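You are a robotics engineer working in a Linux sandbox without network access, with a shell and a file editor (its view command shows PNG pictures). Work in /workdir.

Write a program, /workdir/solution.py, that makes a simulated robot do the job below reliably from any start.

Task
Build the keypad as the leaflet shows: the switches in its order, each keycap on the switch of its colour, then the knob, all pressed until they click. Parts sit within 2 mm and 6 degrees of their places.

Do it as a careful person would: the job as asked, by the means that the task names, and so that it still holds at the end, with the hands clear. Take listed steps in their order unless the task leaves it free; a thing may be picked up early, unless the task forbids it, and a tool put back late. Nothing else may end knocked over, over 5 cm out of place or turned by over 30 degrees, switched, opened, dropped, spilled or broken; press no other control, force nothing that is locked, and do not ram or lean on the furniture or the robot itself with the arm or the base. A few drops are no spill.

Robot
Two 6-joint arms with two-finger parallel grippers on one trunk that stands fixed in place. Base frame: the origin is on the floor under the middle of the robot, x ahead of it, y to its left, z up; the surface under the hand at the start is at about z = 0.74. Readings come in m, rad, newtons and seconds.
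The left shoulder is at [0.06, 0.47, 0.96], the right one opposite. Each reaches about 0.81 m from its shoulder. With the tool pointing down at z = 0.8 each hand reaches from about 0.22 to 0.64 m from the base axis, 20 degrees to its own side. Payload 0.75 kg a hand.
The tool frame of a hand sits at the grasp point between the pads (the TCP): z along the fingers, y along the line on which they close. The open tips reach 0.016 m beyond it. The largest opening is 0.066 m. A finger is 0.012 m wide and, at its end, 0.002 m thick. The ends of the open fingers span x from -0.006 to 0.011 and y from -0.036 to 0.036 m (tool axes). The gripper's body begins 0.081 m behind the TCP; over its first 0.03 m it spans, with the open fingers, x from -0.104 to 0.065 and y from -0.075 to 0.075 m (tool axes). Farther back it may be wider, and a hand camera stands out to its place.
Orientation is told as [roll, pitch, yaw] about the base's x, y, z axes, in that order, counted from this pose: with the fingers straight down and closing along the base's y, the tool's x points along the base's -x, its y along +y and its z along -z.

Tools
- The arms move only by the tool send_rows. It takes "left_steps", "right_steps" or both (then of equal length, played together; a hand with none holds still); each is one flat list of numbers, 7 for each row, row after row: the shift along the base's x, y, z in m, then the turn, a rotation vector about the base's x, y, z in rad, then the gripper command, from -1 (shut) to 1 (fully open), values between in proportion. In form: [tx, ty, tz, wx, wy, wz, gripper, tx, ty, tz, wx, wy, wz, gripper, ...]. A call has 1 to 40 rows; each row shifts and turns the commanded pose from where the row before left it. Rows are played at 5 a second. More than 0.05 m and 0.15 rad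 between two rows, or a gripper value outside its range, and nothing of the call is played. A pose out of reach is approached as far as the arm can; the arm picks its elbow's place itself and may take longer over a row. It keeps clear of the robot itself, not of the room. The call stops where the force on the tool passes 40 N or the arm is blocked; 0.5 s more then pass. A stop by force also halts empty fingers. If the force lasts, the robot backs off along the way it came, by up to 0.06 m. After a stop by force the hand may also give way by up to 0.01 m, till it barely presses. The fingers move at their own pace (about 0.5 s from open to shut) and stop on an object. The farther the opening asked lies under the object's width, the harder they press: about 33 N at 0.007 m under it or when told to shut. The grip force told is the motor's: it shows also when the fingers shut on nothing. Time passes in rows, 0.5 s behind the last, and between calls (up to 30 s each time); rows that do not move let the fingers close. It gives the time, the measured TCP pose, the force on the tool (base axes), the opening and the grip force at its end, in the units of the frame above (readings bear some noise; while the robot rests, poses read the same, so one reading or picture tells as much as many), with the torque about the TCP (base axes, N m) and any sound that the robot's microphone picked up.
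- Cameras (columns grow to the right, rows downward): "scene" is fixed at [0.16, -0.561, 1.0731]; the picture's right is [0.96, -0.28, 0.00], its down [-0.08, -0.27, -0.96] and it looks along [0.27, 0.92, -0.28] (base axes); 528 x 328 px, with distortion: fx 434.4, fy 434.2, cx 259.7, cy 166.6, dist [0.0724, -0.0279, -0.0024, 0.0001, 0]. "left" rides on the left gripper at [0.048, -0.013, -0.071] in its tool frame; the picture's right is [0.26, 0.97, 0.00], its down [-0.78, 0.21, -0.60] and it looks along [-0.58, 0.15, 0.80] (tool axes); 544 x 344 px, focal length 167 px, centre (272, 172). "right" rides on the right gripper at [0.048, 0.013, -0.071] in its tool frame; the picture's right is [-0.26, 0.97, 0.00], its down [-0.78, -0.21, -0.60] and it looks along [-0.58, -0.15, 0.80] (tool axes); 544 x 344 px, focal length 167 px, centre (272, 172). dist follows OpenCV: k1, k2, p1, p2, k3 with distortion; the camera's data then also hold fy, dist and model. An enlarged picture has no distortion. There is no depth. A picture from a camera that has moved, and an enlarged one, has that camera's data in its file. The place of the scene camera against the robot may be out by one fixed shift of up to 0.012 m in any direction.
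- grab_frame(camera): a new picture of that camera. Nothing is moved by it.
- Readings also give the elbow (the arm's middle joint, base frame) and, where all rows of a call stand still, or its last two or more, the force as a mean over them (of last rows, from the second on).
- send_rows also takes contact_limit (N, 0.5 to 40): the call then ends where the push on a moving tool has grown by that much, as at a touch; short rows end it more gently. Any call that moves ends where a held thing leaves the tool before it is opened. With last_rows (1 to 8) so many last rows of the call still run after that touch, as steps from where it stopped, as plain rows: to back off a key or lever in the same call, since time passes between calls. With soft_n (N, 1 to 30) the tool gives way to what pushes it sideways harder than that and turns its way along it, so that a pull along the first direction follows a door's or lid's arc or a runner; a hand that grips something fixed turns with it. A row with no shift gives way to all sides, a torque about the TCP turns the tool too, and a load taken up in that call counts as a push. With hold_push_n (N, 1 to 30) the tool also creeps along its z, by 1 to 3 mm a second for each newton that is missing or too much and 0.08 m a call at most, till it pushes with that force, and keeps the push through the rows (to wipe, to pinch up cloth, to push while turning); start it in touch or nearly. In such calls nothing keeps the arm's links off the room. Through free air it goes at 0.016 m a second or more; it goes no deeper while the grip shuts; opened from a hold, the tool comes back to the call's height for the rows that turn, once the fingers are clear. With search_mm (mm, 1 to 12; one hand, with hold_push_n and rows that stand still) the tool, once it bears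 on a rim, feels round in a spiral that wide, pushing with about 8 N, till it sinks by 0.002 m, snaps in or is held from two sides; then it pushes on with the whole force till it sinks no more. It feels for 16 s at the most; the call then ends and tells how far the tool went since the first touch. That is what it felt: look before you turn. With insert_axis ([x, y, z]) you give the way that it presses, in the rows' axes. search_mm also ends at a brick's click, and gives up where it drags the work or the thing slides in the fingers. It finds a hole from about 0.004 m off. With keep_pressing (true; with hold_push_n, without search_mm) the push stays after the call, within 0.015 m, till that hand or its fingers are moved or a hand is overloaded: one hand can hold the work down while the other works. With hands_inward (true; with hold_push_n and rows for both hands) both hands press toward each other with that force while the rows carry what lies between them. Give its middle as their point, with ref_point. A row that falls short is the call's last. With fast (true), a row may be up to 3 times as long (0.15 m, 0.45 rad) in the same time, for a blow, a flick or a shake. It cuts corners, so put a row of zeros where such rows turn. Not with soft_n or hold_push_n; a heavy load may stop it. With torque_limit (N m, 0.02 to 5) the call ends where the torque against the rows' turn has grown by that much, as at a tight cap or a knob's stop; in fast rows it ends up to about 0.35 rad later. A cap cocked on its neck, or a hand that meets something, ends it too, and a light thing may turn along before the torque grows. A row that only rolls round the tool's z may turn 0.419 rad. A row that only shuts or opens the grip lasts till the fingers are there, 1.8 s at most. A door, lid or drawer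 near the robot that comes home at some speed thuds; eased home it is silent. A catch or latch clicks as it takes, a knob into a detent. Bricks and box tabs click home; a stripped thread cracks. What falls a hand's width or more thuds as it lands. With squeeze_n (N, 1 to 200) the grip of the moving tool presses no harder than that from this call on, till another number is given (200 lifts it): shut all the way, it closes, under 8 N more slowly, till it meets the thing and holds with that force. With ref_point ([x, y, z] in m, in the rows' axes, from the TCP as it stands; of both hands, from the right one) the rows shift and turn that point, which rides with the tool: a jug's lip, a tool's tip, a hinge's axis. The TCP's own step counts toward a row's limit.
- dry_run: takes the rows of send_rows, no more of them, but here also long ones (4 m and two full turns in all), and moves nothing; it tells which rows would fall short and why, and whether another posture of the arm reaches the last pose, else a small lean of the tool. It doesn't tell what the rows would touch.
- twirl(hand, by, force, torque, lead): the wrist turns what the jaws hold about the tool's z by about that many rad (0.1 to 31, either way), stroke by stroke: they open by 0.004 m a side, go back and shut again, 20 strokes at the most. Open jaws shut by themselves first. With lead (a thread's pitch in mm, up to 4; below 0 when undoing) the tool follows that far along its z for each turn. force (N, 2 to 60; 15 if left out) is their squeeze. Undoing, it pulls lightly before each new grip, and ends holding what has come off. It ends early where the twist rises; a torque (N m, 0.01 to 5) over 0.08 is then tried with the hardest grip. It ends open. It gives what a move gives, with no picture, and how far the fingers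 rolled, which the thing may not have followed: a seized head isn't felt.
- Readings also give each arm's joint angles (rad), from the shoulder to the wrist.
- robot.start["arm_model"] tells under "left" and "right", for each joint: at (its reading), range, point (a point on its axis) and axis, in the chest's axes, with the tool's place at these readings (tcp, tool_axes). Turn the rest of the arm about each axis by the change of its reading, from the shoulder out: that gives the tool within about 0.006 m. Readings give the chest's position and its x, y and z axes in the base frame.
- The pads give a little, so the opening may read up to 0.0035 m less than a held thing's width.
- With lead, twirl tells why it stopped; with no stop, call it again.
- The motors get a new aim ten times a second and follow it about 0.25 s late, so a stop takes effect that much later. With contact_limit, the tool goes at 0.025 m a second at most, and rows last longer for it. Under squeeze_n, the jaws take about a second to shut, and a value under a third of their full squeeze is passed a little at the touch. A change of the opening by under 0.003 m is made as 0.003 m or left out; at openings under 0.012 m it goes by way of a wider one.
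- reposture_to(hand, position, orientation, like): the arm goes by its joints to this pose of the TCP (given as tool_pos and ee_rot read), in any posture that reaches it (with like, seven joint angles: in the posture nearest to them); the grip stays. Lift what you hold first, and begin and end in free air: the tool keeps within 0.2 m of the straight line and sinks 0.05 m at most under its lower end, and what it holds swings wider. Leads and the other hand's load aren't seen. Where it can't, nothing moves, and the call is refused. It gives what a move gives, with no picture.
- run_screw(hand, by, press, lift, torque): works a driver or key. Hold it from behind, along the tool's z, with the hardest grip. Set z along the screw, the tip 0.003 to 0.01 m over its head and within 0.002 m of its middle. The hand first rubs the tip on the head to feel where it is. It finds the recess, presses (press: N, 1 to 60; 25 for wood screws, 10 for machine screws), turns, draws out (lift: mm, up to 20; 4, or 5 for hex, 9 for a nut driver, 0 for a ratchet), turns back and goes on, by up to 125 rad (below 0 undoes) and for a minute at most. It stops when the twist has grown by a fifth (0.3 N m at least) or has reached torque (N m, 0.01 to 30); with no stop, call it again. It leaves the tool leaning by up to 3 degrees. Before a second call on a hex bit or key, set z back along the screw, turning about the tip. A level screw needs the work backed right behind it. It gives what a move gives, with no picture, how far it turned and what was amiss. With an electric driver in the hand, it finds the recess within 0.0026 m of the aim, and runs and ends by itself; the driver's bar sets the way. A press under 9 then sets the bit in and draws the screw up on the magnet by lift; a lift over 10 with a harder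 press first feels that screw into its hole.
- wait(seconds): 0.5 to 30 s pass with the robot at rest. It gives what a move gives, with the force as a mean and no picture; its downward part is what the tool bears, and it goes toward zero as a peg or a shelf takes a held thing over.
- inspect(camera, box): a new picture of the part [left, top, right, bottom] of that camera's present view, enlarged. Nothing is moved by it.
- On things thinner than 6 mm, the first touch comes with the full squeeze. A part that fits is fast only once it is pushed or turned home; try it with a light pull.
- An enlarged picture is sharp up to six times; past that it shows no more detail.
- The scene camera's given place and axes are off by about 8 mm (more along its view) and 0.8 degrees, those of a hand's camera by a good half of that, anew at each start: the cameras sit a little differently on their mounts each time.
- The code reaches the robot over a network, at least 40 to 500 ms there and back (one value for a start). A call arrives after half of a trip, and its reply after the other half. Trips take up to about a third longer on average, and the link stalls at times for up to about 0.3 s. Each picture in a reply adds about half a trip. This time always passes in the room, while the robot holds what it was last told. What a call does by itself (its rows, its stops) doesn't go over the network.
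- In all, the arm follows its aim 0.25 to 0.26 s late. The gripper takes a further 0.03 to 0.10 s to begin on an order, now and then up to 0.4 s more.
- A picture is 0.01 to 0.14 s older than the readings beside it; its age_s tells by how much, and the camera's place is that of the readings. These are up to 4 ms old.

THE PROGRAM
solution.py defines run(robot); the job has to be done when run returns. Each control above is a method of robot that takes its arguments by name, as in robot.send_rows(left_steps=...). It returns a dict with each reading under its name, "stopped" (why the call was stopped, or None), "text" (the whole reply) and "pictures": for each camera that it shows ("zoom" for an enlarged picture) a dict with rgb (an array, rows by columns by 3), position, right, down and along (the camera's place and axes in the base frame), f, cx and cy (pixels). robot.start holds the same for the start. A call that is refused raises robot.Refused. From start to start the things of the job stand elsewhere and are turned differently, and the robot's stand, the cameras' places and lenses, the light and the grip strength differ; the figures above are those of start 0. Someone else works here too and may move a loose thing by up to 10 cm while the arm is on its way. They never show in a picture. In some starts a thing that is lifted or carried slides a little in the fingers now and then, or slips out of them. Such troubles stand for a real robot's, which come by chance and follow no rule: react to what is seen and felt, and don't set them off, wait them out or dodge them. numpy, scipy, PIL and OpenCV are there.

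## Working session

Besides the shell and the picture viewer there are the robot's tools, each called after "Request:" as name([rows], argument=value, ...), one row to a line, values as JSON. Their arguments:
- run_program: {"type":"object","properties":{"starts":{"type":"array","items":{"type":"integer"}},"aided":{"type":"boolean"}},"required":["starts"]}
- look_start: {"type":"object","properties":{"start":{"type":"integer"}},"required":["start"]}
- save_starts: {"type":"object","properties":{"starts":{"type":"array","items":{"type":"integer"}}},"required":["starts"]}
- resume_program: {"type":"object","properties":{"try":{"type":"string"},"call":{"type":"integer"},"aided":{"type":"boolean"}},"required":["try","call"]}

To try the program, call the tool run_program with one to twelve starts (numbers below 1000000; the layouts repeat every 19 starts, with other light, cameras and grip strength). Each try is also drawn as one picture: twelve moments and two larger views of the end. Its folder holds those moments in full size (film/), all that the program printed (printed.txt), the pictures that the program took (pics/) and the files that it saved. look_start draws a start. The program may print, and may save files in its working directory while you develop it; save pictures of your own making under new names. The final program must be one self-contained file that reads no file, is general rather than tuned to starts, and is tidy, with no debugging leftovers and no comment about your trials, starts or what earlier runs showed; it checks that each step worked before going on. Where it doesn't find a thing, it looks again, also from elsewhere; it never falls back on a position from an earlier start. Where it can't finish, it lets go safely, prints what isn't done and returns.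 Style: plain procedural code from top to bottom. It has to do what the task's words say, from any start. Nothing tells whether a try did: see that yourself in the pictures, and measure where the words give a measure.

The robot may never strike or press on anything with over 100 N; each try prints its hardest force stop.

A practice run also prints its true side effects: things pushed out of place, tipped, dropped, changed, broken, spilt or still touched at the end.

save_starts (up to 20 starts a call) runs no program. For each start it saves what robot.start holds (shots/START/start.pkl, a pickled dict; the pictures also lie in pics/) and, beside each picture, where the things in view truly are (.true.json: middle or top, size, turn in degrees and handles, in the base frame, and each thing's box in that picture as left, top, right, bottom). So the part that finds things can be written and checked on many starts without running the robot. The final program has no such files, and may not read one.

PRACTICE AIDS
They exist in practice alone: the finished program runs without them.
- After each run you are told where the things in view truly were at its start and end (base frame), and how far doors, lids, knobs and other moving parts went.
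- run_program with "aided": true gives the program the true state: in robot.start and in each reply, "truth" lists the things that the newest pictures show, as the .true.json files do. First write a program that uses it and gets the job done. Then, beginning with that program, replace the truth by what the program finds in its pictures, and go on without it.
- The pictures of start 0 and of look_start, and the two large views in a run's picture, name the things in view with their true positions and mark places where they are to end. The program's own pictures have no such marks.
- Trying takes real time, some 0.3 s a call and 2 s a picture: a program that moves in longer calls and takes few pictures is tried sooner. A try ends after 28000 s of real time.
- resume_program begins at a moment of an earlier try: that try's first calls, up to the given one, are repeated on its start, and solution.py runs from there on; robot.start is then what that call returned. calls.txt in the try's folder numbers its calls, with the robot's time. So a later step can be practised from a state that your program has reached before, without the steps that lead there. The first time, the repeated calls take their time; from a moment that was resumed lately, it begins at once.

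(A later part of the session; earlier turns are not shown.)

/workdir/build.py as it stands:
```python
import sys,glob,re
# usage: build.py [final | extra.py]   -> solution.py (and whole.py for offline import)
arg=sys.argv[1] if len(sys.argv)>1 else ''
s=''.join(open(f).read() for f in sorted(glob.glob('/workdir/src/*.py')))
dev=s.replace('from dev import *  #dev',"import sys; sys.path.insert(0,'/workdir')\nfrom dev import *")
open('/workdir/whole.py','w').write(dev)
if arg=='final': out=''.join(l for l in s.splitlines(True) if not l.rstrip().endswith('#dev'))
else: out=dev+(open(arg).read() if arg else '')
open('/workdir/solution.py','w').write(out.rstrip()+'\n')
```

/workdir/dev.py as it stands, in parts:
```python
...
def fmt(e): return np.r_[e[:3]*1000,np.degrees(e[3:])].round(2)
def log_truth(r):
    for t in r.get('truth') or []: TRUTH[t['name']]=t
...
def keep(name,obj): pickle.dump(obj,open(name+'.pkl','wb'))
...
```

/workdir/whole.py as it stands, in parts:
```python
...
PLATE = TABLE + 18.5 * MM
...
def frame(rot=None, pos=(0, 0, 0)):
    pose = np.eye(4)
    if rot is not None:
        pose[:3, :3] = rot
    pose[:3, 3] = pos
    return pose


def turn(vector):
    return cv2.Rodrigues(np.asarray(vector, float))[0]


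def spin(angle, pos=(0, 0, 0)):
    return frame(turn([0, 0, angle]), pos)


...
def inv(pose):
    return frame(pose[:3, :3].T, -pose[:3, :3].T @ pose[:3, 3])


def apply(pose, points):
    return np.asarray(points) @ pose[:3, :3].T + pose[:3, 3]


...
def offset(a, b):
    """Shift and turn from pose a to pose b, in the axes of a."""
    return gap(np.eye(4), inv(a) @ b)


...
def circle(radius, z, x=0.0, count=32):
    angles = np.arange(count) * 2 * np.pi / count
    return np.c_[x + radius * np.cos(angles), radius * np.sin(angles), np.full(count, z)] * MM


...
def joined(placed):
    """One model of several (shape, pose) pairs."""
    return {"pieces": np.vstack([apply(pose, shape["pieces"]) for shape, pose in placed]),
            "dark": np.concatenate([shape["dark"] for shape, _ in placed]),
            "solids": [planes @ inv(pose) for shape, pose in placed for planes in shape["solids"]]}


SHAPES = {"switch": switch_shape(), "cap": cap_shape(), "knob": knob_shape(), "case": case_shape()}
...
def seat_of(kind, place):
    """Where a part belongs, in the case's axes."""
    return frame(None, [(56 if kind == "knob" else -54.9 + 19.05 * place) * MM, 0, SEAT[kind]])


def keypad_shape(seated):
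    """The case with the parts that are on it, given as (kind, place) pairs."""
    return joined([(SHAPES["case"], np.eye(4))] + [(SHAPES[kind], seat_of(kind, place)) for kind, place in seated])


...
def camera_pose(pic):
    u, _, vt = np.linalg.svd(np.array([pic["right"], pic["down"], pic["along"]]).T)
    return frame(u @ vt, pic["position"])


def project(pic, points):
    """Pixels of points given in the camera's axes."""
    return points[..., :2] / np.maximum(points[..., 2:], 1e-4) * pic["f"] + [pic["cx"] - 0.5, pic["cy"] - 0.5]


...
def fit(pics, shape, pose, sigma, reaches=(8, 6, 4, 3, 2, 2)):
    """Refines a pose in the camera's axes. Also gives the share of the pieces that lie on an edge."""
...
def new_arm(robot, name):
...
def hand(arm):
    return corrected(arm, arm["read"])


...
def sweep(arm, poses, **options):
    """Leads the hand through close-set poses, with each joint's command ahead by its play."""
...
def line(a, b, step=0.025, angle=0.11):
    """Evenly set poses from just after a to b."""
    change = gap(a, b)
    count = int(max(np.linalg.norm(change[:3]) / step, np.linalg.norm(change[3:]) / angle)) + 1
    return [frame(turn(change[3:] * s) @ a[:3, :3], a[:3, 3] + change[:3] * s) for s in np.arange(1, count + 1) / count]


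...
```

View /workdir/tmp/t.png

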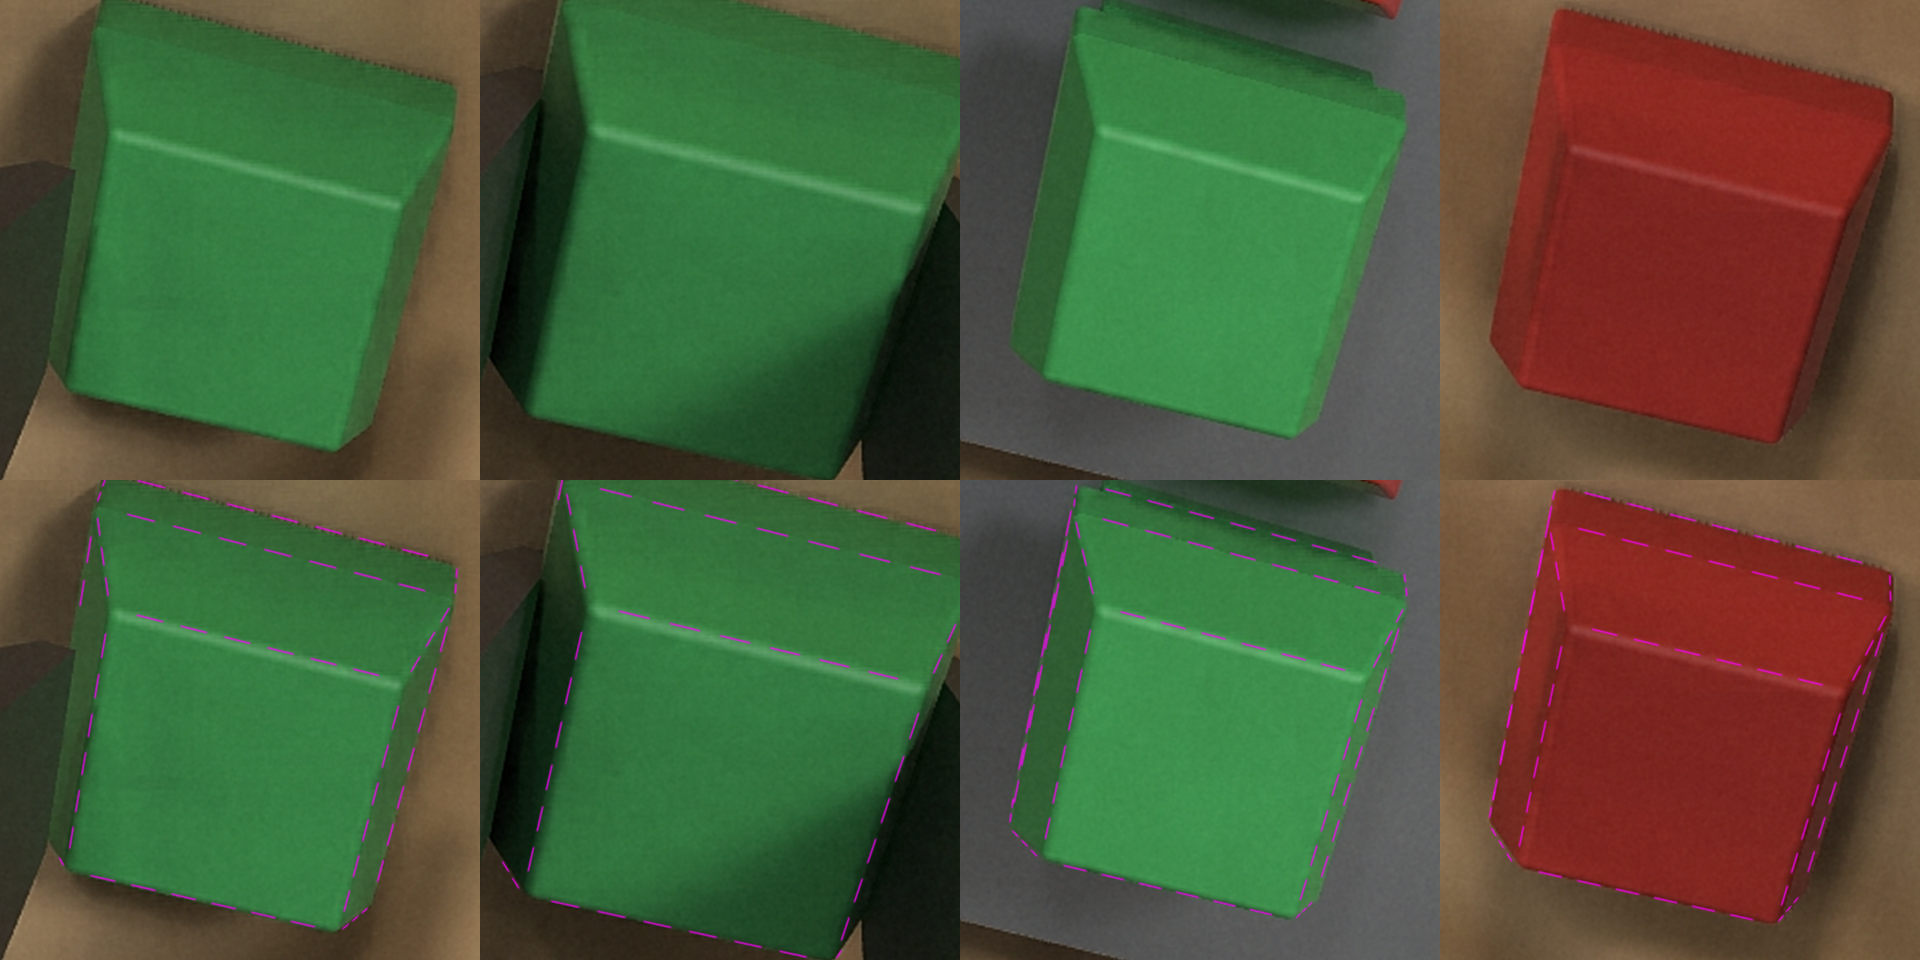

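```bash
cd /workdir && cat > fitlib.py <<'EOF'
import pickle,cv2,numpy as np,glob
import whole as S, dev
def load(r):
    f=open(glob.glob(f'/workdir/runs/{r}*/fits.pkl')[0],'rb'); o=[]
    while True:
        try: x=pickle.load(f)
        except EOFError: return o
        o.append(x)
def ready(x):
    for p in x['pics']:
        if 'rgb' not in p:
            p['rgb']=cv2.imdecode(p['png'],1); p['smooth']=cv2.GaussianBlur(p['rgb'].astype(np.float32),(0,0),.7)
    return x['pics']
EOF
python3 - <<'EOF'
from fitlib import *
F=load('019')
for x in F:
    if x['name']=='case' and x['seated']:
        pics=ready(x); full=S.keypad_shape(x['seated']); only={**S.SHAPES['case'],'solids':full['solids']}
        C,q=S.fit(pics,only,x['pose'],[.004]*3+[.03]*3)
        eye=S.inv(C)[:3,3]
        s=f"{x['n']} q{q:.2f} eye {eye*1000} d {dev.fmt(S.offset(x['pose'],C))}"
        for kind,k in x['seated']:
            if kind=='switch' and ('cap',k) in x['seated']: continue
            seat=S.seat_of(kind,k)
            others=S.joined([(S.SHAPES[a],S.inv(seat)@S.seat_of(a,b)) for a,b in x['seated'] if (a,b)!=(kind,k)]+[(S.SHAPES[kind],np.eye(4))])
            P,q=S.fit(pics,{**S.SHAPES[kind],'solids':others['solids']},C@seat,[.004]*3+[.003,.003,.03])
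            e=S.offset(C@seat,P)
            c=S.apply(S.inv(C)@P,[0,0,.005]); t=seat[:3,3]
            k_=((t-eye)[:2]@(c-eye)[:2])/((c-eye)[:2]@(c-eye)[:2])
            s+=f"\n     {kind}{k} q{q:.2f} {dev.fmt(e)} scale {k_:.3f} z {((eye+k_*(c-eye))[2]-.005*k_)*1000:.2f}"
        print(s)
EOF
```

```text
10 q0.71 eye [-13.45   9.5  108.04] d [-0.09 -0.68 -1.41  0.19  0.74 -0.5 ]
     switch0 q0.93 [ 0.44  0.32  2.04 -0.05  0.03  1.6 ] scale 1.012 z 0.77
12 q0.67 eye [-15.21   9.4  111.24] d [-0.06 -0.01 -0.31  0.3   0.1   0.18]
     switch0 q0.93 [ 0.24  0.25  0.77 -0.02  0.05 -0.16] scale 1.007 z -0.04
19 q0.78 eye [  4.36   0.03 113.02] d [ 0.01 -0.03 -0.04  0.42  0.13 -0.01]
     switch0 q0.00 [0. 0. 0. 0. 0. 0.] scale 1.000 z -0.00
20 q0.58 eye [ 6.15  5.6  90.68] d [ 0.38 -0.1   0.21 -0.42 -0.45 -0.01]
     switch0 q0.88 [-0.01  0.17  0.62 -0.05 -0.03 -0.18] scale 1.000 z 0.62
22 q0.71 eye [  6.94  10.43 108.61] d [-0.15 -0.51 -1.03  0.99  0.69 -0.25]
     switch0 q0.90 [ 0.23  0.36  0.52 -0.08  0.03 -0.21] scale 1.005 z 0.02
     switch1 q0.91 [ 0.21  0.54  1.78 -0.1   0.05  0.85] scale 1.008 z 0.97
24 q0.64 eye [  3.77  10.94 111.6 ] d [-0.12 -0.07 -0.18  0.36 -0.32  0.22]
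     switch0 q0.90 [ 0.2   0.31  0.6  -0.05  0.02 -0.29] scale 1.004 z 0.12
     switch1 q0.87 [ 0.22  0.25  0.5  -0.04  0.04 -0.23] scale 1.007 z -0.25
31 q0.80 eye [-13.83  -2.21 126.21] d [-0.03 -0.01 -0.43  0.26  0.27  0.06]
     switch0 q0.89 [ 0.16  0.13  0.73  0.02 -0.02 -0.19] scale 1.004 z 0.27
     switch1 q0.89 [ 0.11  0.07  0.79  0.04 -0.05 -0.12] scale 1.004 z 0.24
32 q0.73 eye [-14.48   8.77 102.55] d [-0.03 -0.18 -0.01  0.81  0.41 -0.24]
     switch0 q0.84 [ 0.02  0.09 -0.38 -0.01 -0.    0.1 ] scale 1.001 z -0.47
     switch1 q0.94 [ 0.18  0.14  0.51 -0.02 -0.06  0.16] scale 1.009 z -0.46
34 q0.83 eye [-14.81   8.13 116.09] d [-0.12 -0.08 -0.25  0.03  0.03 -0.02]
     switch1 q0.91 [ 0.26  0.12  0.8   0.06  0.   -0.28] scale 1.013 z -0.68
     cap0 q0.83 [-0.36  0.02 -0.59  0.05 -0.02  0.36] scale 0.992 z 6.53
41 q0.77 eye [  5.71   0.31 114.34] d [-0.05 -0.31 -0.28  1.91  0.31 -0.05]
     switch1 q0.86 [ 0.04  0.47  0.09 -0.09 -0.04 -0.63] scale 1.001 z -0.01
     cap0 q0.00 [0. 0. 0. 0. 0. 0.] scale 1.000 z 6.20
42 q0.77 eye [  5.25  10.5  100.72] d [-0.01 -0.27  0.36  1.96  0.72 -0.31]
     switch1 q0.82 [ 0.45  0.33  0.59 -0.01  0.   -0.3 ] scale 1.012 z -0.64
     cap0 q0.85 [-0.58  0.51 -1.53  0.01 -0.    0.29] scale 0.992 z 5.44
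44 q0.69 eye [  6.67   6.85 112.52] d [-0.1   0.02  0.19 -0.52 -0.25 -0.03]
     cap0 q0.78 [ 0.11 -0.12  0.16  0.08 -0.    0.13] scale 1.002 z 6.19
     cap1 q0.77 [ 0.08 -0.15 -0.39  0.1  -0.02  0.32] scale 1.001 z 5.69
51 q0.90 eye [ 95.66   1.92 128.83] d [ 0.45  0.01  0.32  0.22 -0.24  0.11]
     cap0 q0.76 [-0.77  0.23 -0.33 -0.01 -0.    0.76] scale 0.995 z 6.50
     cap1 q0.74 [-1.27  0.22 -0.64 -0.    0.    0.38] scale 0.990 z 6.73
52 q0.99 eye [ 99.1    5.95 106.  ] d [ 0.1   0.01 -0.11 -0.45 -0.42  0.02]
     cap0 q0.81 [-2.27 -0.14 -0.79  0.   -0.01  0.8 ] scale 0.985 z 6.87
     cap1 q0.85 [-1.99 -0.1  -0.7   0.01 -0.01  0.16] scale 0.985 z 6.96
54 q0.96 eye [ 99.41   8.82 123.46] d [ 0.09  0.15  0.17 -0.16 -0.95  0.06]
     cap0 q0.84 [-1.43 -0.34 -0.5   0.01 -0.    0.85] scale 0.991 z 6.80
     cap1 q0.86 [-1.7  -0.33 -0.79  0.02  0.    0.81] scale 0.987 z 6.89
     knob0 q0.93 [-0.11 -0.25 -1.78  0.01 -0.06 -0.  ] scale 0.996 z 1.68
```

```bash
cd /workdir && python3 - <<'EOF'
import pickle,numpy as np
for s in range(19):
    d=pickle.load(open(f'shots/{s}/start.pkl','rb')); print(s,d['left_tool_pos'],d['left_ee_rot'],d['right_tool_pos'],d['right_ee_rot'],d['chest position'],d['pictures']['left']['rgb'].shape,round(d['pictures']['left']['f']))
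EOF
cat > exp2.py <<'EOF'
def run(robot):
    log_truth(robot.start); arms=[new_arm(robot,'left'),new_arm(robot,'right')]; out=[]
    for arm in sorted(arms,key=lambda a:abs(hand(a)[1,3])):
        s=np.sign(arm['points'][0,1]); sweep(arm,line(hand(arm),spin(0,[.30,.25*s,1.04])))
    for arm in arms:
        s=np.sign(arm['points'][0,1])
        for x,z,lean in((.30,1.04,0),(.38,1.05,.5)):
            ok=sweep(arm,line(hand(arm),spin(-.3*s,[x,.25*s,z])@frame(turn([0,-lean,0]))))
            for box in([0,0,544,344],[0,0,272,172],[272,0,544,172]):
                r=robot.inspect(camera=arm['name'],box=[v+(.01 if i<2 else -.01) for i,v in enumerate(box)]); p=dict(r['pictures']['zoom']); log_truth(r)
                out.append(dict(pic=p,name=arm['name'],mount=arm['mount'],width=arm['width'],ok=ok,lean=lean))
    keep('survey',dict(shots=out,truth=TRUTH))
EOF
python3 build.py exp2.py
```

```text
0 [0.4225, 0.3661, 0.9894] [0.005, 0.021, 0.0] [0.3504, -0.0085, 0.9503] [-0.021, 0.012, 0.009] [0.0, 0.0001, 0.9598] (344, 544, 3) 167
1 [0.3513, 0.2971, 1.0443] [0.01, 0.017, -0.001] [0.2858, -0.0352, 1.0624] [-0.019, 0.011, 0.007] [-0.0002, -0.0001, 0.9599] (344, 544, 3) 167
2 [0.3548, 0.2219, 1.0654] [0.014, 0.016, -0.002] [0.2827, -0.0555, 1.0416] [-0.019, 0.011, 0.005] [0.0, -0.0, 0.9603] (344, 544, 3) 167
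3 [0.3168, 0.1589, 1.076] [0.017, 0.014, -0.002] [0.2788, -0.0746, 1.0393] [-0.019, 0.012, 0.003] [-0.0002, 0.0, 0.96] (344, 544, 3) 167
4 [0.3114, 0.317, 1.0101] [0.009, 0.018, -0.002] [0.3497, -0.0279, 0.9892] [-0.019, 0.014, 0.009] [0.0001, -0.0001, 0.9599] (344, 544, 3) 167
5 [0.415, 0.2605, 1.0165] [0.01, 0.017, -0.004] [0.2734, -0.0911, 1.0591] [-0.019, 0.014, 0.002] [-0.0, -0.0001, 0.9601] (344, 544, 3) 167
6 [0.3345, 0.3464, 0.9779] [0.007, 0.017, -0.002] [0.2863, -0.0262, 1.0493] [-0.021, 0.012, 0.007] [0.0001, 0.0002, 0.9601] (344, 544, 3) 167
7 [0.4476, 0.3851, 1.0242] [0.005, 0.022, 0.0] [0.2849, -0.0442, 1.0714] [-0.019, 0.012, 0.007] [0.0001, -0.0001, 0.9598] (344, 544, 3) 167
8 [0.3455, 0.2365, 1.0728] [0.014, 0.016, -0.001] [0.3316, -0.1209, 0.9872] [-0.017, 0.012, 0.004] [0.0, 0.0, 0.9599] (344, 544, 3) 167
9 [0.4088, 0.3492, 1.0022] [0.007, 0.019, -0.002] [0.3501, -0.0195, 0.9508] [-0.019, 0.016, 0.005] [-0.0002, -0.0001, 0.96] (344, 544, 3) 167
10 [0.4675, 0.3637, 1.0199] [0.005, 0.021, -0.002] [0.2817, -0.0659, 1.06] [-0.017, 0.011, 0.005] [0.0002, 0.0, 0.96] (344, 544, 3) 167
11 [0.3404, 0.2435, 1.0293] [0.014, 0.016, 0.0] [0.2822, -0.057, 1.0329] [-0.019, 0.011, 0.007] [0.0002, -0.0001, 0.96] (344, 544, 3) 167
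12 [0.3647, 0.2028, 1.029] [0.014, 0.018, -0.003] [0.2832, -0.0526, 1.0663] [-0.019, 0.01, 0.005] [0.0002, 0.0002, 0.96] (344, 544, 3) 167
13 [0.3519, -0.0086, 0.9504] [0.021, 0.014, -0.007] [0.33, -0.3895, 0.9863] [-0.005, 0.017, 0.002] [0.0, -0.0, 0.9599] (344, 544, 3) 167
14 [0.3984, 0.4282, 1.0134] [0.002, 0.021, -0.002] [0.3499, -0.0226, 0.9514] [-0.019, 0.014, 0.007] [0.0001, -0.0001, 0.9598] (344, 544, 3) 167
15 [0.3124, 0.1675, 1.0691] [0.017, 0.012, -0.002] [0.3402, -0.0896, 1.0029] [-0.018, 0.014, 0.005] [-0.0, -0.0001, 0.96] (344, 544, 3) 167
16 [0.3754, 0.3964, 1.0178] [0.005, 0.019, -0.002] [0.3501, -0.0293, 1.0012] [-0.019, 0.012, 0.007] [-0.0, 0.0001, 0.9599] (344, 544, 3) 167
17 [0.2803, 0.0728, 1.0653] [0.019, 0.011, -0.005] [0.3671, -0.1983, 1.032] [-0.014, 0.017, 0.003] [-0.0, 0.0, 0.9603] (344, 544, 3) 167
18 [0.3385, 0.2454, 1.0601] [0.012, 0.014, -0.004] [0.2835, -0.0493, 1.0628] [-0.019, 0.011, 0.007] [-0.0002, -0.0, 0.9601] (344, 544, 3) 167
```

Request:
run_program(starts=[100,101,102,103,104,108,109,112], aided=true)

```text
start 100: the program ran to its end; ended at 14 s after 20 calls; force stops 0; side effects: none; picture: runs/020_start100/film.png
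truly, at the start (base frame, m): keypad case middle [0.45, 0.027, 0.756], turned -167.0 degrees; green key switch middle [0.403, 0.312, 0.748], turned 174.0 degrees; green keycap middle [0.541, -0.073, 0.746], turned 164.0 degrees; red key switch middle [0.422, 0.127, 0.748], turned -14.0 degrees; red keycap middle [0.506, 0.242, 0.746], turned -4.0 degrees; white key switch middle [0.336, -0.005, 0.748], turned -128.0 degrees; white keycap middle [0.503, 0.109, 0.746], turned -77.0 degrees; blue key switch middle [0.321, -0.068, 0.748], turned -126.0 degrees; blue keycap middle [0.475, 0.153, 0.746], turned 140.0 degrees; yellow key switch middle [0.479, -0.052, 0.748], turned 97.0 degrees; yellow keycap middle [0.621, 0.019, 0.746], turned 165.0 degrees; keypad knob middle [0.447, 0.22, 0.748], turned -92.0 degrees; keypad leaflet middle [0.769, 0.126, 0.873], turned -97.0 degrees
truly, at the end (base frame, m): keypad case middle [0.45, 0.027, 0.756], turned -167.0 degrees; green key switch middle [0.403, 0.312, 0.748], turned 174.0 degrees; green keycap middle [0.541, -0.073, 0.746], turned 164.0 degrees; red key switch middle [0.422, 0.127, 0.748], turned -14.0 degrees; red keycap middle [0.506, 0.242, 0.746], turned -4.0 degrees; white key switch middle [0.336, -0.005, 0.748], turned -128.0 degrees; white keycap middle [0.503, 0.109, 0.746], turned -77.0 degrees; blue key switch middle [0.321, -0.068, 0.748], turned -126.0 degrees; blue keycap middle [0.475, 0.153, 0.746], turned 140.0 degrees; yellow key switch middle [0.479, -0.052, 0.748], turned 97.0 degrees; yellow keycap middle [0.621, 0.019, 0.746], turned 165.0 degrees; keypad knob middle [0.447, 0.22, 0.748], turned -92.0 degrees; speaker volume knob middle [0.675, -0.495, 0.91], turned to 0.0 degrees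 (shut 0.0, open 270.0)
truly, parts that move: speaker volume knob turns from 0 (shut) to 270 (open) degrees: 0 at the start, 0 to 0 on the way, 0 at the end

start 101: the program ran to its end; ended at 15 s after 20 calls; force stops 0; side effects: none; picture: runs/020_start101/film.png
truly, at the start (base frame, m): keypad case middle [0.365, 0.163, 0.756], turned -172.0 degrees; green key switch middle [0.391, 0.099, 0.748], turned -43.0 degrees; green keycap middle [0.295, 0.022, 0.746], turned 112.0 degrees; red key switch middle [0.25, 0.264, 0.748], turned -112.0 degrees; red keycap middle [0.447, 0.248, 0.746], turned -2.0 degrees; white key switch middle [0.329, 0.066, 0.748], turned 39.0 degrees; white keycap middle [0.229, 0.037, 0.746], turned 43.0 degrees; blue key switch middle [0.345, -0.032, 0.748], turned 2.0 degrees; blue keycap middle [0.245, 0.159, 0.746], turned -167.0 degrees; yellow key switch middle [0.403, 0.058, 0.748], turned 117.0 degrees; yellow keycap middle [0.479, -0.016, 0.746], turned 174.0 degrees; keypad knob middle [0.418, 0.297, 0.748], turned -168.0 degrees; keypad leaflet middle [0.639, 0.182, 0.873], turned -96.0 degrees
truly, at the end (base frame, m): keypad case middle [0.365, 0.163, 0.756], turned -172.0 degrees; green key switch middle [0.391, 0.099, 0.748], turned -43.0 degrees; green keycap middle [0.295, 0.022, 0.746], turned 112.0 degrees; red key switch middle [0.25, 0.264, 0.748], turned -112.0 degrees; red keycap middle [0.447, 0.248, 0.746], turned -2.0 degrees; white key switch middle [0.329, 0.066, 0.748], turned 39.0 degrees; white keycap middle [0.229, 0.037, 0.746], turned 43.0 degrees; blue key switch middle [0.345, -0.032, 0.748], turned 2.0 degrees; blue keycap middle [0.245, 0.159, 0.746],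 turned -167.0 degrees; yellow key switch middle [0.403, 0.058, 0.748], turned 117.0 degrees; yellow keycap middle [0.479, -0.016, 0.746], turned 174.0 degrees; keypad knob middle [0.418, 0.297, 0.748], turned -168.0 degrees; speaker volume knob middle [0.575, -0.495, 0.91], turned to 0.0 degrees (shut 0.0, open 270.0); keypad leaflet middle [0.639, 0.182, 0.873], turned -96.0 degrees; black speaker middle [0.572, -0.545, 0.825], turned -93.0 degrees
truly, parts that move: speaker volume knob turns from 0 (shut) to 270 (open) degrees: 0 at the start, 0 to 0 on the way, 0 at the end

start 102: the program ran to its end; ended at 15 s after 20 calls; force stops 0; side effects: none; picture: runs/020_start102/film.png
truly, at the start (base frame, m): keypad case middle [0.456, 0.06, 0.756], turned -113.0 degrees; green key switch middle [0.279, 0.039, 0.748], turned 92.0 degrees; green keycap middle [0.357, 0.047, 0.746], turned 91.0 degrees; red key switch middle [0.311, -0.004, 0.748], turned -169.0 degrees; red keycap middle [0.434, 0.342, 0.746], turned 66.0 degrees; white key switch middle [0.476, -0.054, 0.748], turned -9.0 degrees; white keycap middle [0.532, 0.194, 0.746], turned -55.0 degrees; blue key switch middle [0.457, -0.133, 0.748], turned -166.0 degrees; blue keycap middle [0.423, 0.21, 0.746], turned 158.0 degrees; yellow key switch middle [0.346, 0.136, 0.748], turned -55.0 degrees; yellow keycap middle [0.296, 0.173, 0.746], turned 92.0 degrees; keypad knob middle [0.344, 0.176, 0.748], turned 94.0 degrees; keypad leaflet middle [0.715, 0.12, 0.873], turned -81.0 degrees
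truly, at the end (base frame, m): keypad case middle [0.456, 0.06, 0.756], turned -113.0 degrees; green key switch middle [0.279, 0.039, 0.748], turned 92.0 degrees; green keycap middle [0.357, 0.047, 0.746], turned 91.0 degrees; red key switch middle [0.311, -0.004, 0.748], turned -169.0 degrees; red keycap middle [0.434, 0.342, 0.746], turned 66.0 degrees; white key switch middle [0.476, -0.054, 0.748], turned -9.0 degrees; white keycap middle [0.532, 0.194, 0.746], turned -55.0 degrees; blue key switch middle [0.457, -0.133, 0.748], turned -166.0 degrees; blue keycap middle [0.423, 0.21, 0.746], turned 158.0 degrees; yellow key switch middle [0.346, 0.136, 0.748], turned -55.0 degrees; yellow keycap middle [0.296, 0.173, 0.746], turned 92.0 degrees; keypad knob middle [0.344, 0.176, 0.748], turned 94.0 degrees; speaker volume knob middle [0.625, -0.495, 0.91], turned to 0.0 degrees (shut 0.0, open 270.0); keypad leaflet middle [0.715, 0.12, 0.873], turned -81.0 degrees
truly, parts that move: speaker volume knob turns from 0 (shut) to 270 (open) degrees: 0 at the start, 0 to 0 on the way, 0 at the end

start 103: the program ran to its end; ended at 15 s after 20 calls; force stops 0; side effects: none; picture: runs/020_start103/film.png
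truly, at the start (base frame, m): keypad case middle [0.338, 0.14, 0.756], turned 163.0 degrees; green key switch middle [0.424, -0.047, 0.748], turned 71.0 degrees; green keycap middle [0.313, 0.361, 0.746], turned -75.0 degrees; red key switch middle [0.552, 0.072, 0.748], turned -33.0 degrees; red keycap middle [0.462, 0.101, 0.746], turned -62.0 degrees; white key switch middle [0.373, 0.298, 0.748], turned 102.0 degrees; white keycap middle [0.299, 0.054, 0.746], turned -71.0 degrees; blue key switch middle [0.396, 0.06, 0.748], turned 54.0 degrees; blue keycap middle [0.466, 0.165, 0.746], turned -71.0 degrees; yellow key switch middle [0.473, -0.114, 0.748], turned -82.0 degrees; yellow keycap middle [0.349, 0.066, 0.746], turned -105.0 degrees; keypad knob middle [0.28, 0.238, 0.748], turned 38.0 degrees; keypad leaflet middle [0.711, 0.13, 0.873], turned -99.0 degrees
truly, at the end (base frame, m): keypad case middle [0.338, 0.14, 0.756], turned 163.0 degrees; green key switch middle [0.424, -0.047, 0.748], turned 71.0 degrees; green keycap middle [0.313, 0.361, 0.746], turned -75.0 degrees; red key switch middle [0.552, 0.072, 0.748], turned -33.0 degrees; red keycap middle [0.462, 0.101, 0.746], turned -62.0 degrees; white key switch middle [0.373, 0.298, 0.748], turned 102.0 degrees; white keycap middle [0.299, 0.054, 0.746], turned -71.0 degrees; blue key switch middle [0.396, 0.06, 0.748], turned 54.0 degrees; blue keycap middle [0.466, 0.165, 0.746], turned -71.0 degrees; yellow key switch middle [0.473, -0.114, 0.748], turned -82.0 degrees; yellow keycap middle [0.349, 0.066, 0.746], turned -105.0 degrees; keypad knob middle [0.28, 0.238, 0.748], turned 38.0 degrees; speaker volume knob middle [0.625, -0.495, 0.91], turned to 0.0 degrees (shut 0.0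, open 270.0); keypad leaflet middle [0.711, 0.13, 0.873], turned -99.0 degrees
truly, parts that move: speaker volume knob turns from 0 (shut) to 270 (open) degrees: 0 at the start, 0 to 0 on the way, 0 at the end

start 104: the program ran to its end; ended at 15 s after 20 calls; force stops 0; side effects: none; picture: runs/020_start104/film.png
truly, at the start (base frame, m): keypad case middle [0.455, 0.181, 0.756], turned -175.0 degrees; green key switch middle [0.526, 0.018, 0.748], turned 88.0 degrees; green keycap middle [0.408, -0.009, 0.746], turned -136.0 degrees; red key switch middle [0.415, -0.102, 0.748], turned 157.0 degrees; red keycap middle [0.437, 0.06, 0.746], turned -150.0 degrees; white key switch middle [0.331, -0.052, 0.748], turned -33.0 degrees; white keycap middle [0.306, 0.308, 0.746], turned 123.0 degrees; blue key switch middle [0.383, 0.258, 0.748], turned -145.0 degrees; blue keycap middle [0.341, 0.141, 0.746], turned -66.0 degrees; yellow key switch middle [0.372, 0.039, 0.748], turned 157.0 degrees; yellow keycap middle [0.523, 0.273, 0.746], turned -76.0 degrees; keypad knob middle [0.344, 0.353, 0.748], turned -40.0 degrees; keypad leaflet middle [0.701, 0.194, 0.873], turned -96.0 degrees
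truly, at the end (base frame, m): keypad case middle [0.455, 0.181, 0.756], turned -175.0 degrees; green key switch middle [0.526, 0.018, 0.748], turned 88.0 degrees; green keycap middle [0.408, -0.009, 0.746], turned -136.0 degrees; red key switch middle [0.415, -0.102, 0.748], turned 157.0 degrees; red keycap middle [0.437, 0.06, 0.746], turned -150.0 degrees; white key switch middle [0.331, -0.052, 0.748], turned -33.0 degrees; white keycap middle [0.306, 0.308, 0.746], turned 123.0 degrees; blue key switch middle [0.383, 0.258, 0.748], turned -145.0 degrees; blue keycap middle [0.341, 0.141, 0.746], turned -66.0 degrees; yellow key switch middle [0.372, 0.039, 0.748], turned 157.0 degrees; yellow keycap middle [0.523, 0.273, 0.746], turned -76.0 degrees; keypad knob middle [0.344, 0.353, 0.748], turned -40.0 degrees; speaker volume knob middle [0.625, -0.495, 0.91], turned to 0.0 degrees (shut 0.0, open 270.0); keypad leaflet middle [0.701, 0.194, 0.873], turned -96.0 degrees; black speaker middle [0.622, -0.545, 0.825], turned -93.0 degrees
truly, parts that move: speaker volume knob turns from 0 (shut) to 270 (open) degrees: 0 at the start, 0 to 0 on the way, 0 at the end

start 108: the program ran to its end; ended at 19 s after 20 calls; force stops 0; side effects: none; picture: runs/020_start108/film.png
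truly, at the start (base frame, m): keypad case middle [0.402, -0.124, 0.756], turned 28.0 degrees; green key switch middle [0.326, -0.261, 0.748], turned -65.0 degrees; green keycap middle [0.316, -0.023, 0.746], turned -103.0 degrees; red key switch middle [0.425, -0.209, 0.748], turned -169.0 degrees; red keycap middle [0.384, 0.018, 0.746], turned -12.0 degrees; white key switch middle [0.507, -0.01, 0.748], turned 51.0 degrees; white keycap middle [0.242, -0.065, 0.746], turned 139.0 degrees; blue key switch middle [0.212, -0.274, 0.748], turned -153.0 degrees; blue keycap middle [0.255, -0.167, 0.746], turned -95.0 degrees; yellow key switch middle [0.287, -0.325, 0.748], turned -47.0 degrees; yellow keycap middle [0.548, -0.193, 0.746], turned 136.0 degrees; keypad knob middle [0.303, -0.078, 0.748], turned -7.0 degrees; keypad leaflet middle [0.601, -0.354, 0.873], turned -139.0 degrees
truly, at the end (base frame, m): keypad case middle [0.402, -0.124, 0.756], turned 28.0 degrees; green key switch middle [0.326, -0.261, 0.748], turned -65.0 degrees; green keycap middle [0.316, -0.023, 0.746], turned -103.0 degrees; red key switch middle [0.425, -0.209, 0.748], turned -169.0 degrees; red keycap middle [0.384, 0.018, 0.746], turned -12.0 degrees; white key switch middle [0.507, -0.01, 0.748], turned 51.0 degrees; white keycap middle [0.242, -0.065, 0.746], turned 139.0 degrees; blue keycap middle [0.255, -0.167, 0.746], turned -95.0 degrees; yellow key switch middle [0.287, -0.325, 0.748], turned -47.0 degrees; yellow keycap middle [0.548, -0.193, 0.746], turned 136.0 degrees; keypad knob middle [0.303, -0.078, 0.748], turned -7.0 degrees; keypad leaflet middle [0.601, -0.354, 0.873], turned -139.0 degrees

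start 109: the program ran to its end; ended at 16 s after 20 calls; force stops 0; side effects: none; picture: runs/020_start109/film.png
truly, at the start (base frame, m): keypad case middle [0.421, 0.156, 0.756], turned 118.0 degrees; green key switch middle [0.348, 0.017, 0.748], turned 16.0 degrees; green keycap middle [0.442, 0.362, 0.746], turned 180.0 degrees; red key switch middle [0.285, 0.166, 0.748], turned -111.0 degrees; red keycap middle [0.3, 0.34, 0.746], turned -23.0 degrees; white key switch middle [0.332, 0.129, 0.748], turned 80.0 degrees; white keycap middle [0.325, 0.187, 0.746], turned -84.0 degrees; blue key switch middle [0.264, 0.282, 0.748], turned -128.0 degrees; blue keycap middle [0.238, 0.377, 0.746], turned -28.0 degrees; yellow key switch middle [0.319, -0.044, 0.748], turned 100.0 degrees; yellow keycap middle [0.396, 0.286, 0.746], turned -106.0 degrees; keypad knob middle [0.352, 0.323, 0.748], turned -123.0 degrees; keypad leaflet middle [0.597, 0.245, 0.873], turned -91.0 degrees
truly, at the end (base frame, m): keypad case middle [0.421, 0.156, 0.756], turned 118.0 degrees; green key switch middle [0.348, 0.017, 0.748], turned 16.0 degrees; green keycap middle [0.442, 0.362, 0.746], turned 180.0 degrees; red key switch middle [0.285, 0.166, 0.748], turned -111.0 degrees; red keycap middle [0.3, 0.34, 0.746], turned -23.0 degrees; white key switch middle [0.332, 0.129, 0.748], turned 80.0 degrees; white keycap middle [0.325, 0.187, 0.746], turned -84.0 degrees; blue key switch middle [0.264, 0.282, 0.748], turned -128.0 degrees; blue keycap middle [0.238, 0.377, 0.746], turned -28.0 degrees; yellow key switch middle [0.319, -0.044, 0.748], turned 100.0 degrees; yellow keycap middle [0.396, 0.286, 0.746], turned -106.0 degrees;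 keypad knob middle [0.352, 0.323, 0.748], turned -123.0 degrees; speaker volume knob middle [0.575, -0.445, 0.91], turned to 0.0 degrees (shut 0.0, open 270.0); keypad leaflet middle [0.597, 0.245, 0.873], turned -91.0 degrees; black speaker middle [0.572, -0.495, 0.825], turned -93.0 degrees
truly, parts that move: speaker volume knob turns from 0 (shut) to 270 (open) degrees: 0 at the start, 0 to 0 on the way, 0 at the end

start 112: the program ran to its end; ended at 16 s after 20 calls; force stops 0; side effects: none; picture: runs/020_start112/film.png
truly, at the start (base frame, m): keypad case middle [0.432, -0.124, 0.756], turned -122.0 degrees; green key switch middle [0.487, 0.044, 0.748], turned -120.0 degrees; green keycap middle [0.473, -0.245, 0.746], turned -96.0 degrees; red key switch middle [0.607, -0.182, 0.748], turned -146.0 degrees; red keycap middle [0.272, -0.166, 0.746], turned 26.0 degrees; white key switch middle [0.364, -0.22, 0.748], turned 13.0 degrees; white keycap middle [0.348, -0.011, 0.746], turned 104.0 degrees; blue key switch middle [0.297, -0.134, 0.748], turned -170.0 degrees; blue keycap middle [0.503, -0.212, 0.746], turned 131.0 degrees; yellow key switch middle [0.412, 0.034, 0.748], turned 9.0 degrees; yellow keycap middle [0.488, -0.014, 0.746], turned 48.0 degrees; keypad knob middle [0.586, -0.016, 0.748], turned -121.0 degrees; keypad leaflet middle [0.683, -0.294, 0.873], turned -132.0 degrees
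truly, at the end (base frame, m): keypad case middle [0.432, -0.124, 0.756], turned -122.0 degrees; green key switch middle [0.487, 0.044, 0.748], turned -120.0 degrees; green keycap middle [0.473, -0.245, 0.746], turned -96.0 degrees; red key switch middle [0.607, -0.182, 0.748], turned -146.0 degrees; red keycap middle [0.272, -0.166, 0.746], turned 26.0 degrees; white key switch middle [0.364, -0.22, 0.748], turned 13.0 degrees; white keycap middle [0.348, -0.011, 0.746], turned 104.0 degrees; blue key switch middle [0.297, -0.134, 0.748], turned -170.0 degrees; blue keycap middle [0.503, -0.212, 0.746], turned 131.0 degrees; yellow key switch middle [0.412, 0.034, 0.748], turned 9.0 degrees; yellow keycap middle [0.488, -0.014, 0.746], turned 48.0 degrees; keypad knob middle [0.586, -0.016, 0.748], turned -121.0 degrees; keypad leaflet middle [0.683, -0.294, 0.873], turned -132.0 degrees
```

```bash
cd /workdir
python3 - <<'EOF'
import pickle,cv2,numpy as np
rows=[]
for s in (100,103,108,112):
    d=pickle.load(open(f'runs/020_start{s}/survey.pkl','rb'))
    rows.append(np.hstack([d['shots'][i]['pic']['rgb'][:,:,::-1] for i in (0,3,6,9)]))
    print([x['ok'] for x in d['shots'][::3]])
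cv2.imwrite('tmp/t.png',cv2.resize(np.vstack(rows),None,fx=.9,fy=.9,interpolation=cv2.INTER_AREA))
EOF
```

```text
[True, True, True, True]
[True, True, True, True]
[True, True, True, True]
[True, True, True, True]
```

View /workdir/tmp/t.png

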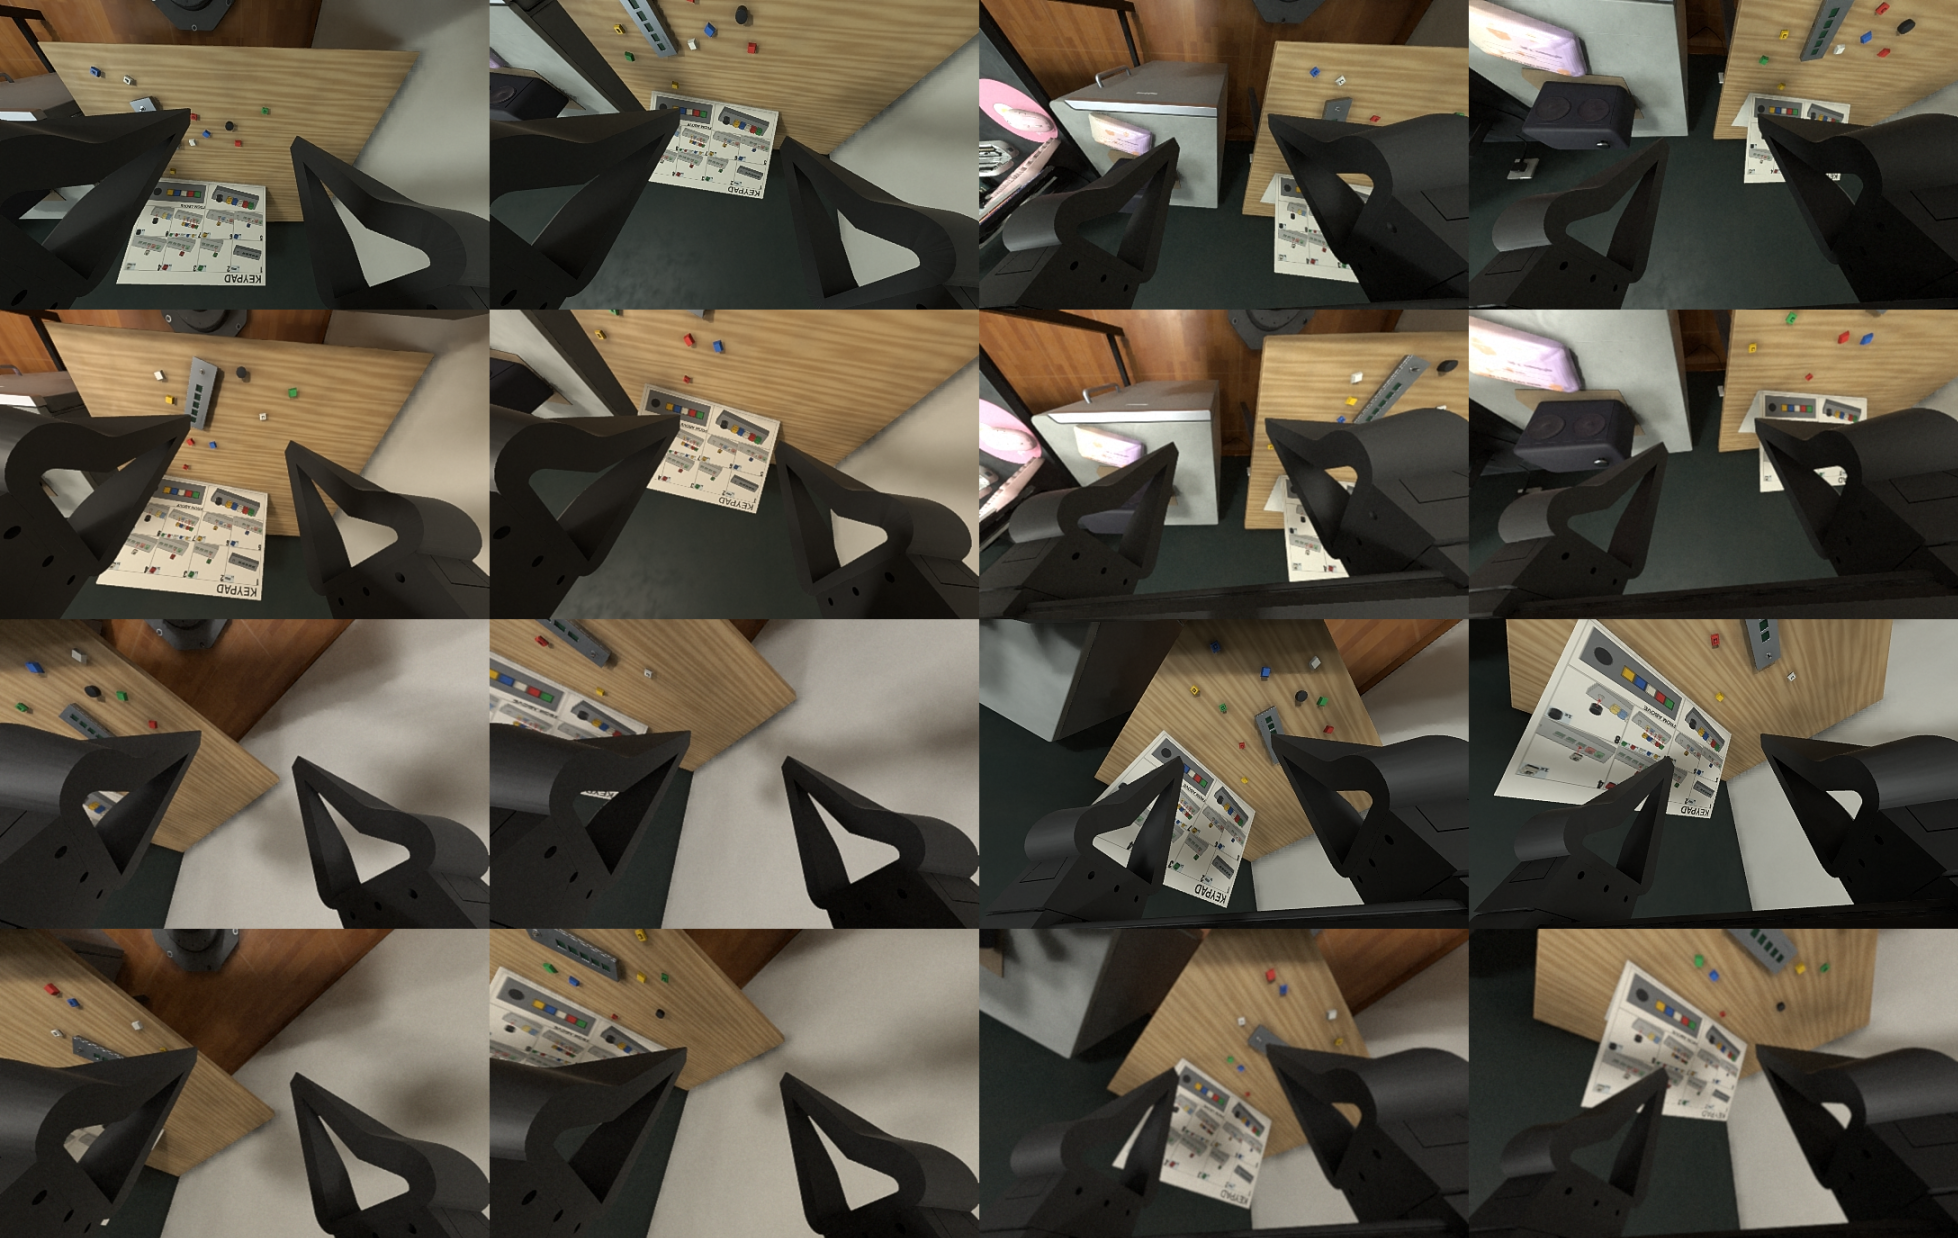

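```bash
cd /workdir && python3 - <<'EOF'
import pickle,cv2,numpy as np, whole as S
rows=[]
X,Y=np.mgrid[0.85:0.05:-.003,.75:-.7:-.003]
for s in (100,103,108,112):
    d=pickle.load(open(f'runs/020_start{s}/survey.pkl','rb')); r=[]
    for i in (0,3,6,9):
        x=d['shots'][i]; p=x['pic']; C=S.camera_pose(p)
        q=S.apply(S.inv(C),np.stack([X,Y,X*0+.746],-1)); uv=S.project(p,q).astype(np.float32)
        im=cv2.remap(p['rgb'][:,:,::-1],uv,None,cv2.INTER_LINEAR)
        f=lambda c:(int((.75-c[1])/.003),int((.85-c[0])/.003))
        for t in d['truth'].values(): cv2.circle(im,f(t['centre']),1,(255,0,255),-1)
        cv2.drawMarker(im,f(C[:3,3]),(0,255,255),0,8)
        for gx in np.arange(.1,.9,.1):
            for gy in np.arange(-.7,.8,.1): cv2.circle(im,f((gx,gy)),0,(255,255,0) if abs(gy)>.01 else (0,0,255),-1)
        r.append(im)
    rows.append(np.hstack(r))
cv2.imwrite('tmp/t.png',np.vstack(rows))
EOF
```

```text
(no output)
```

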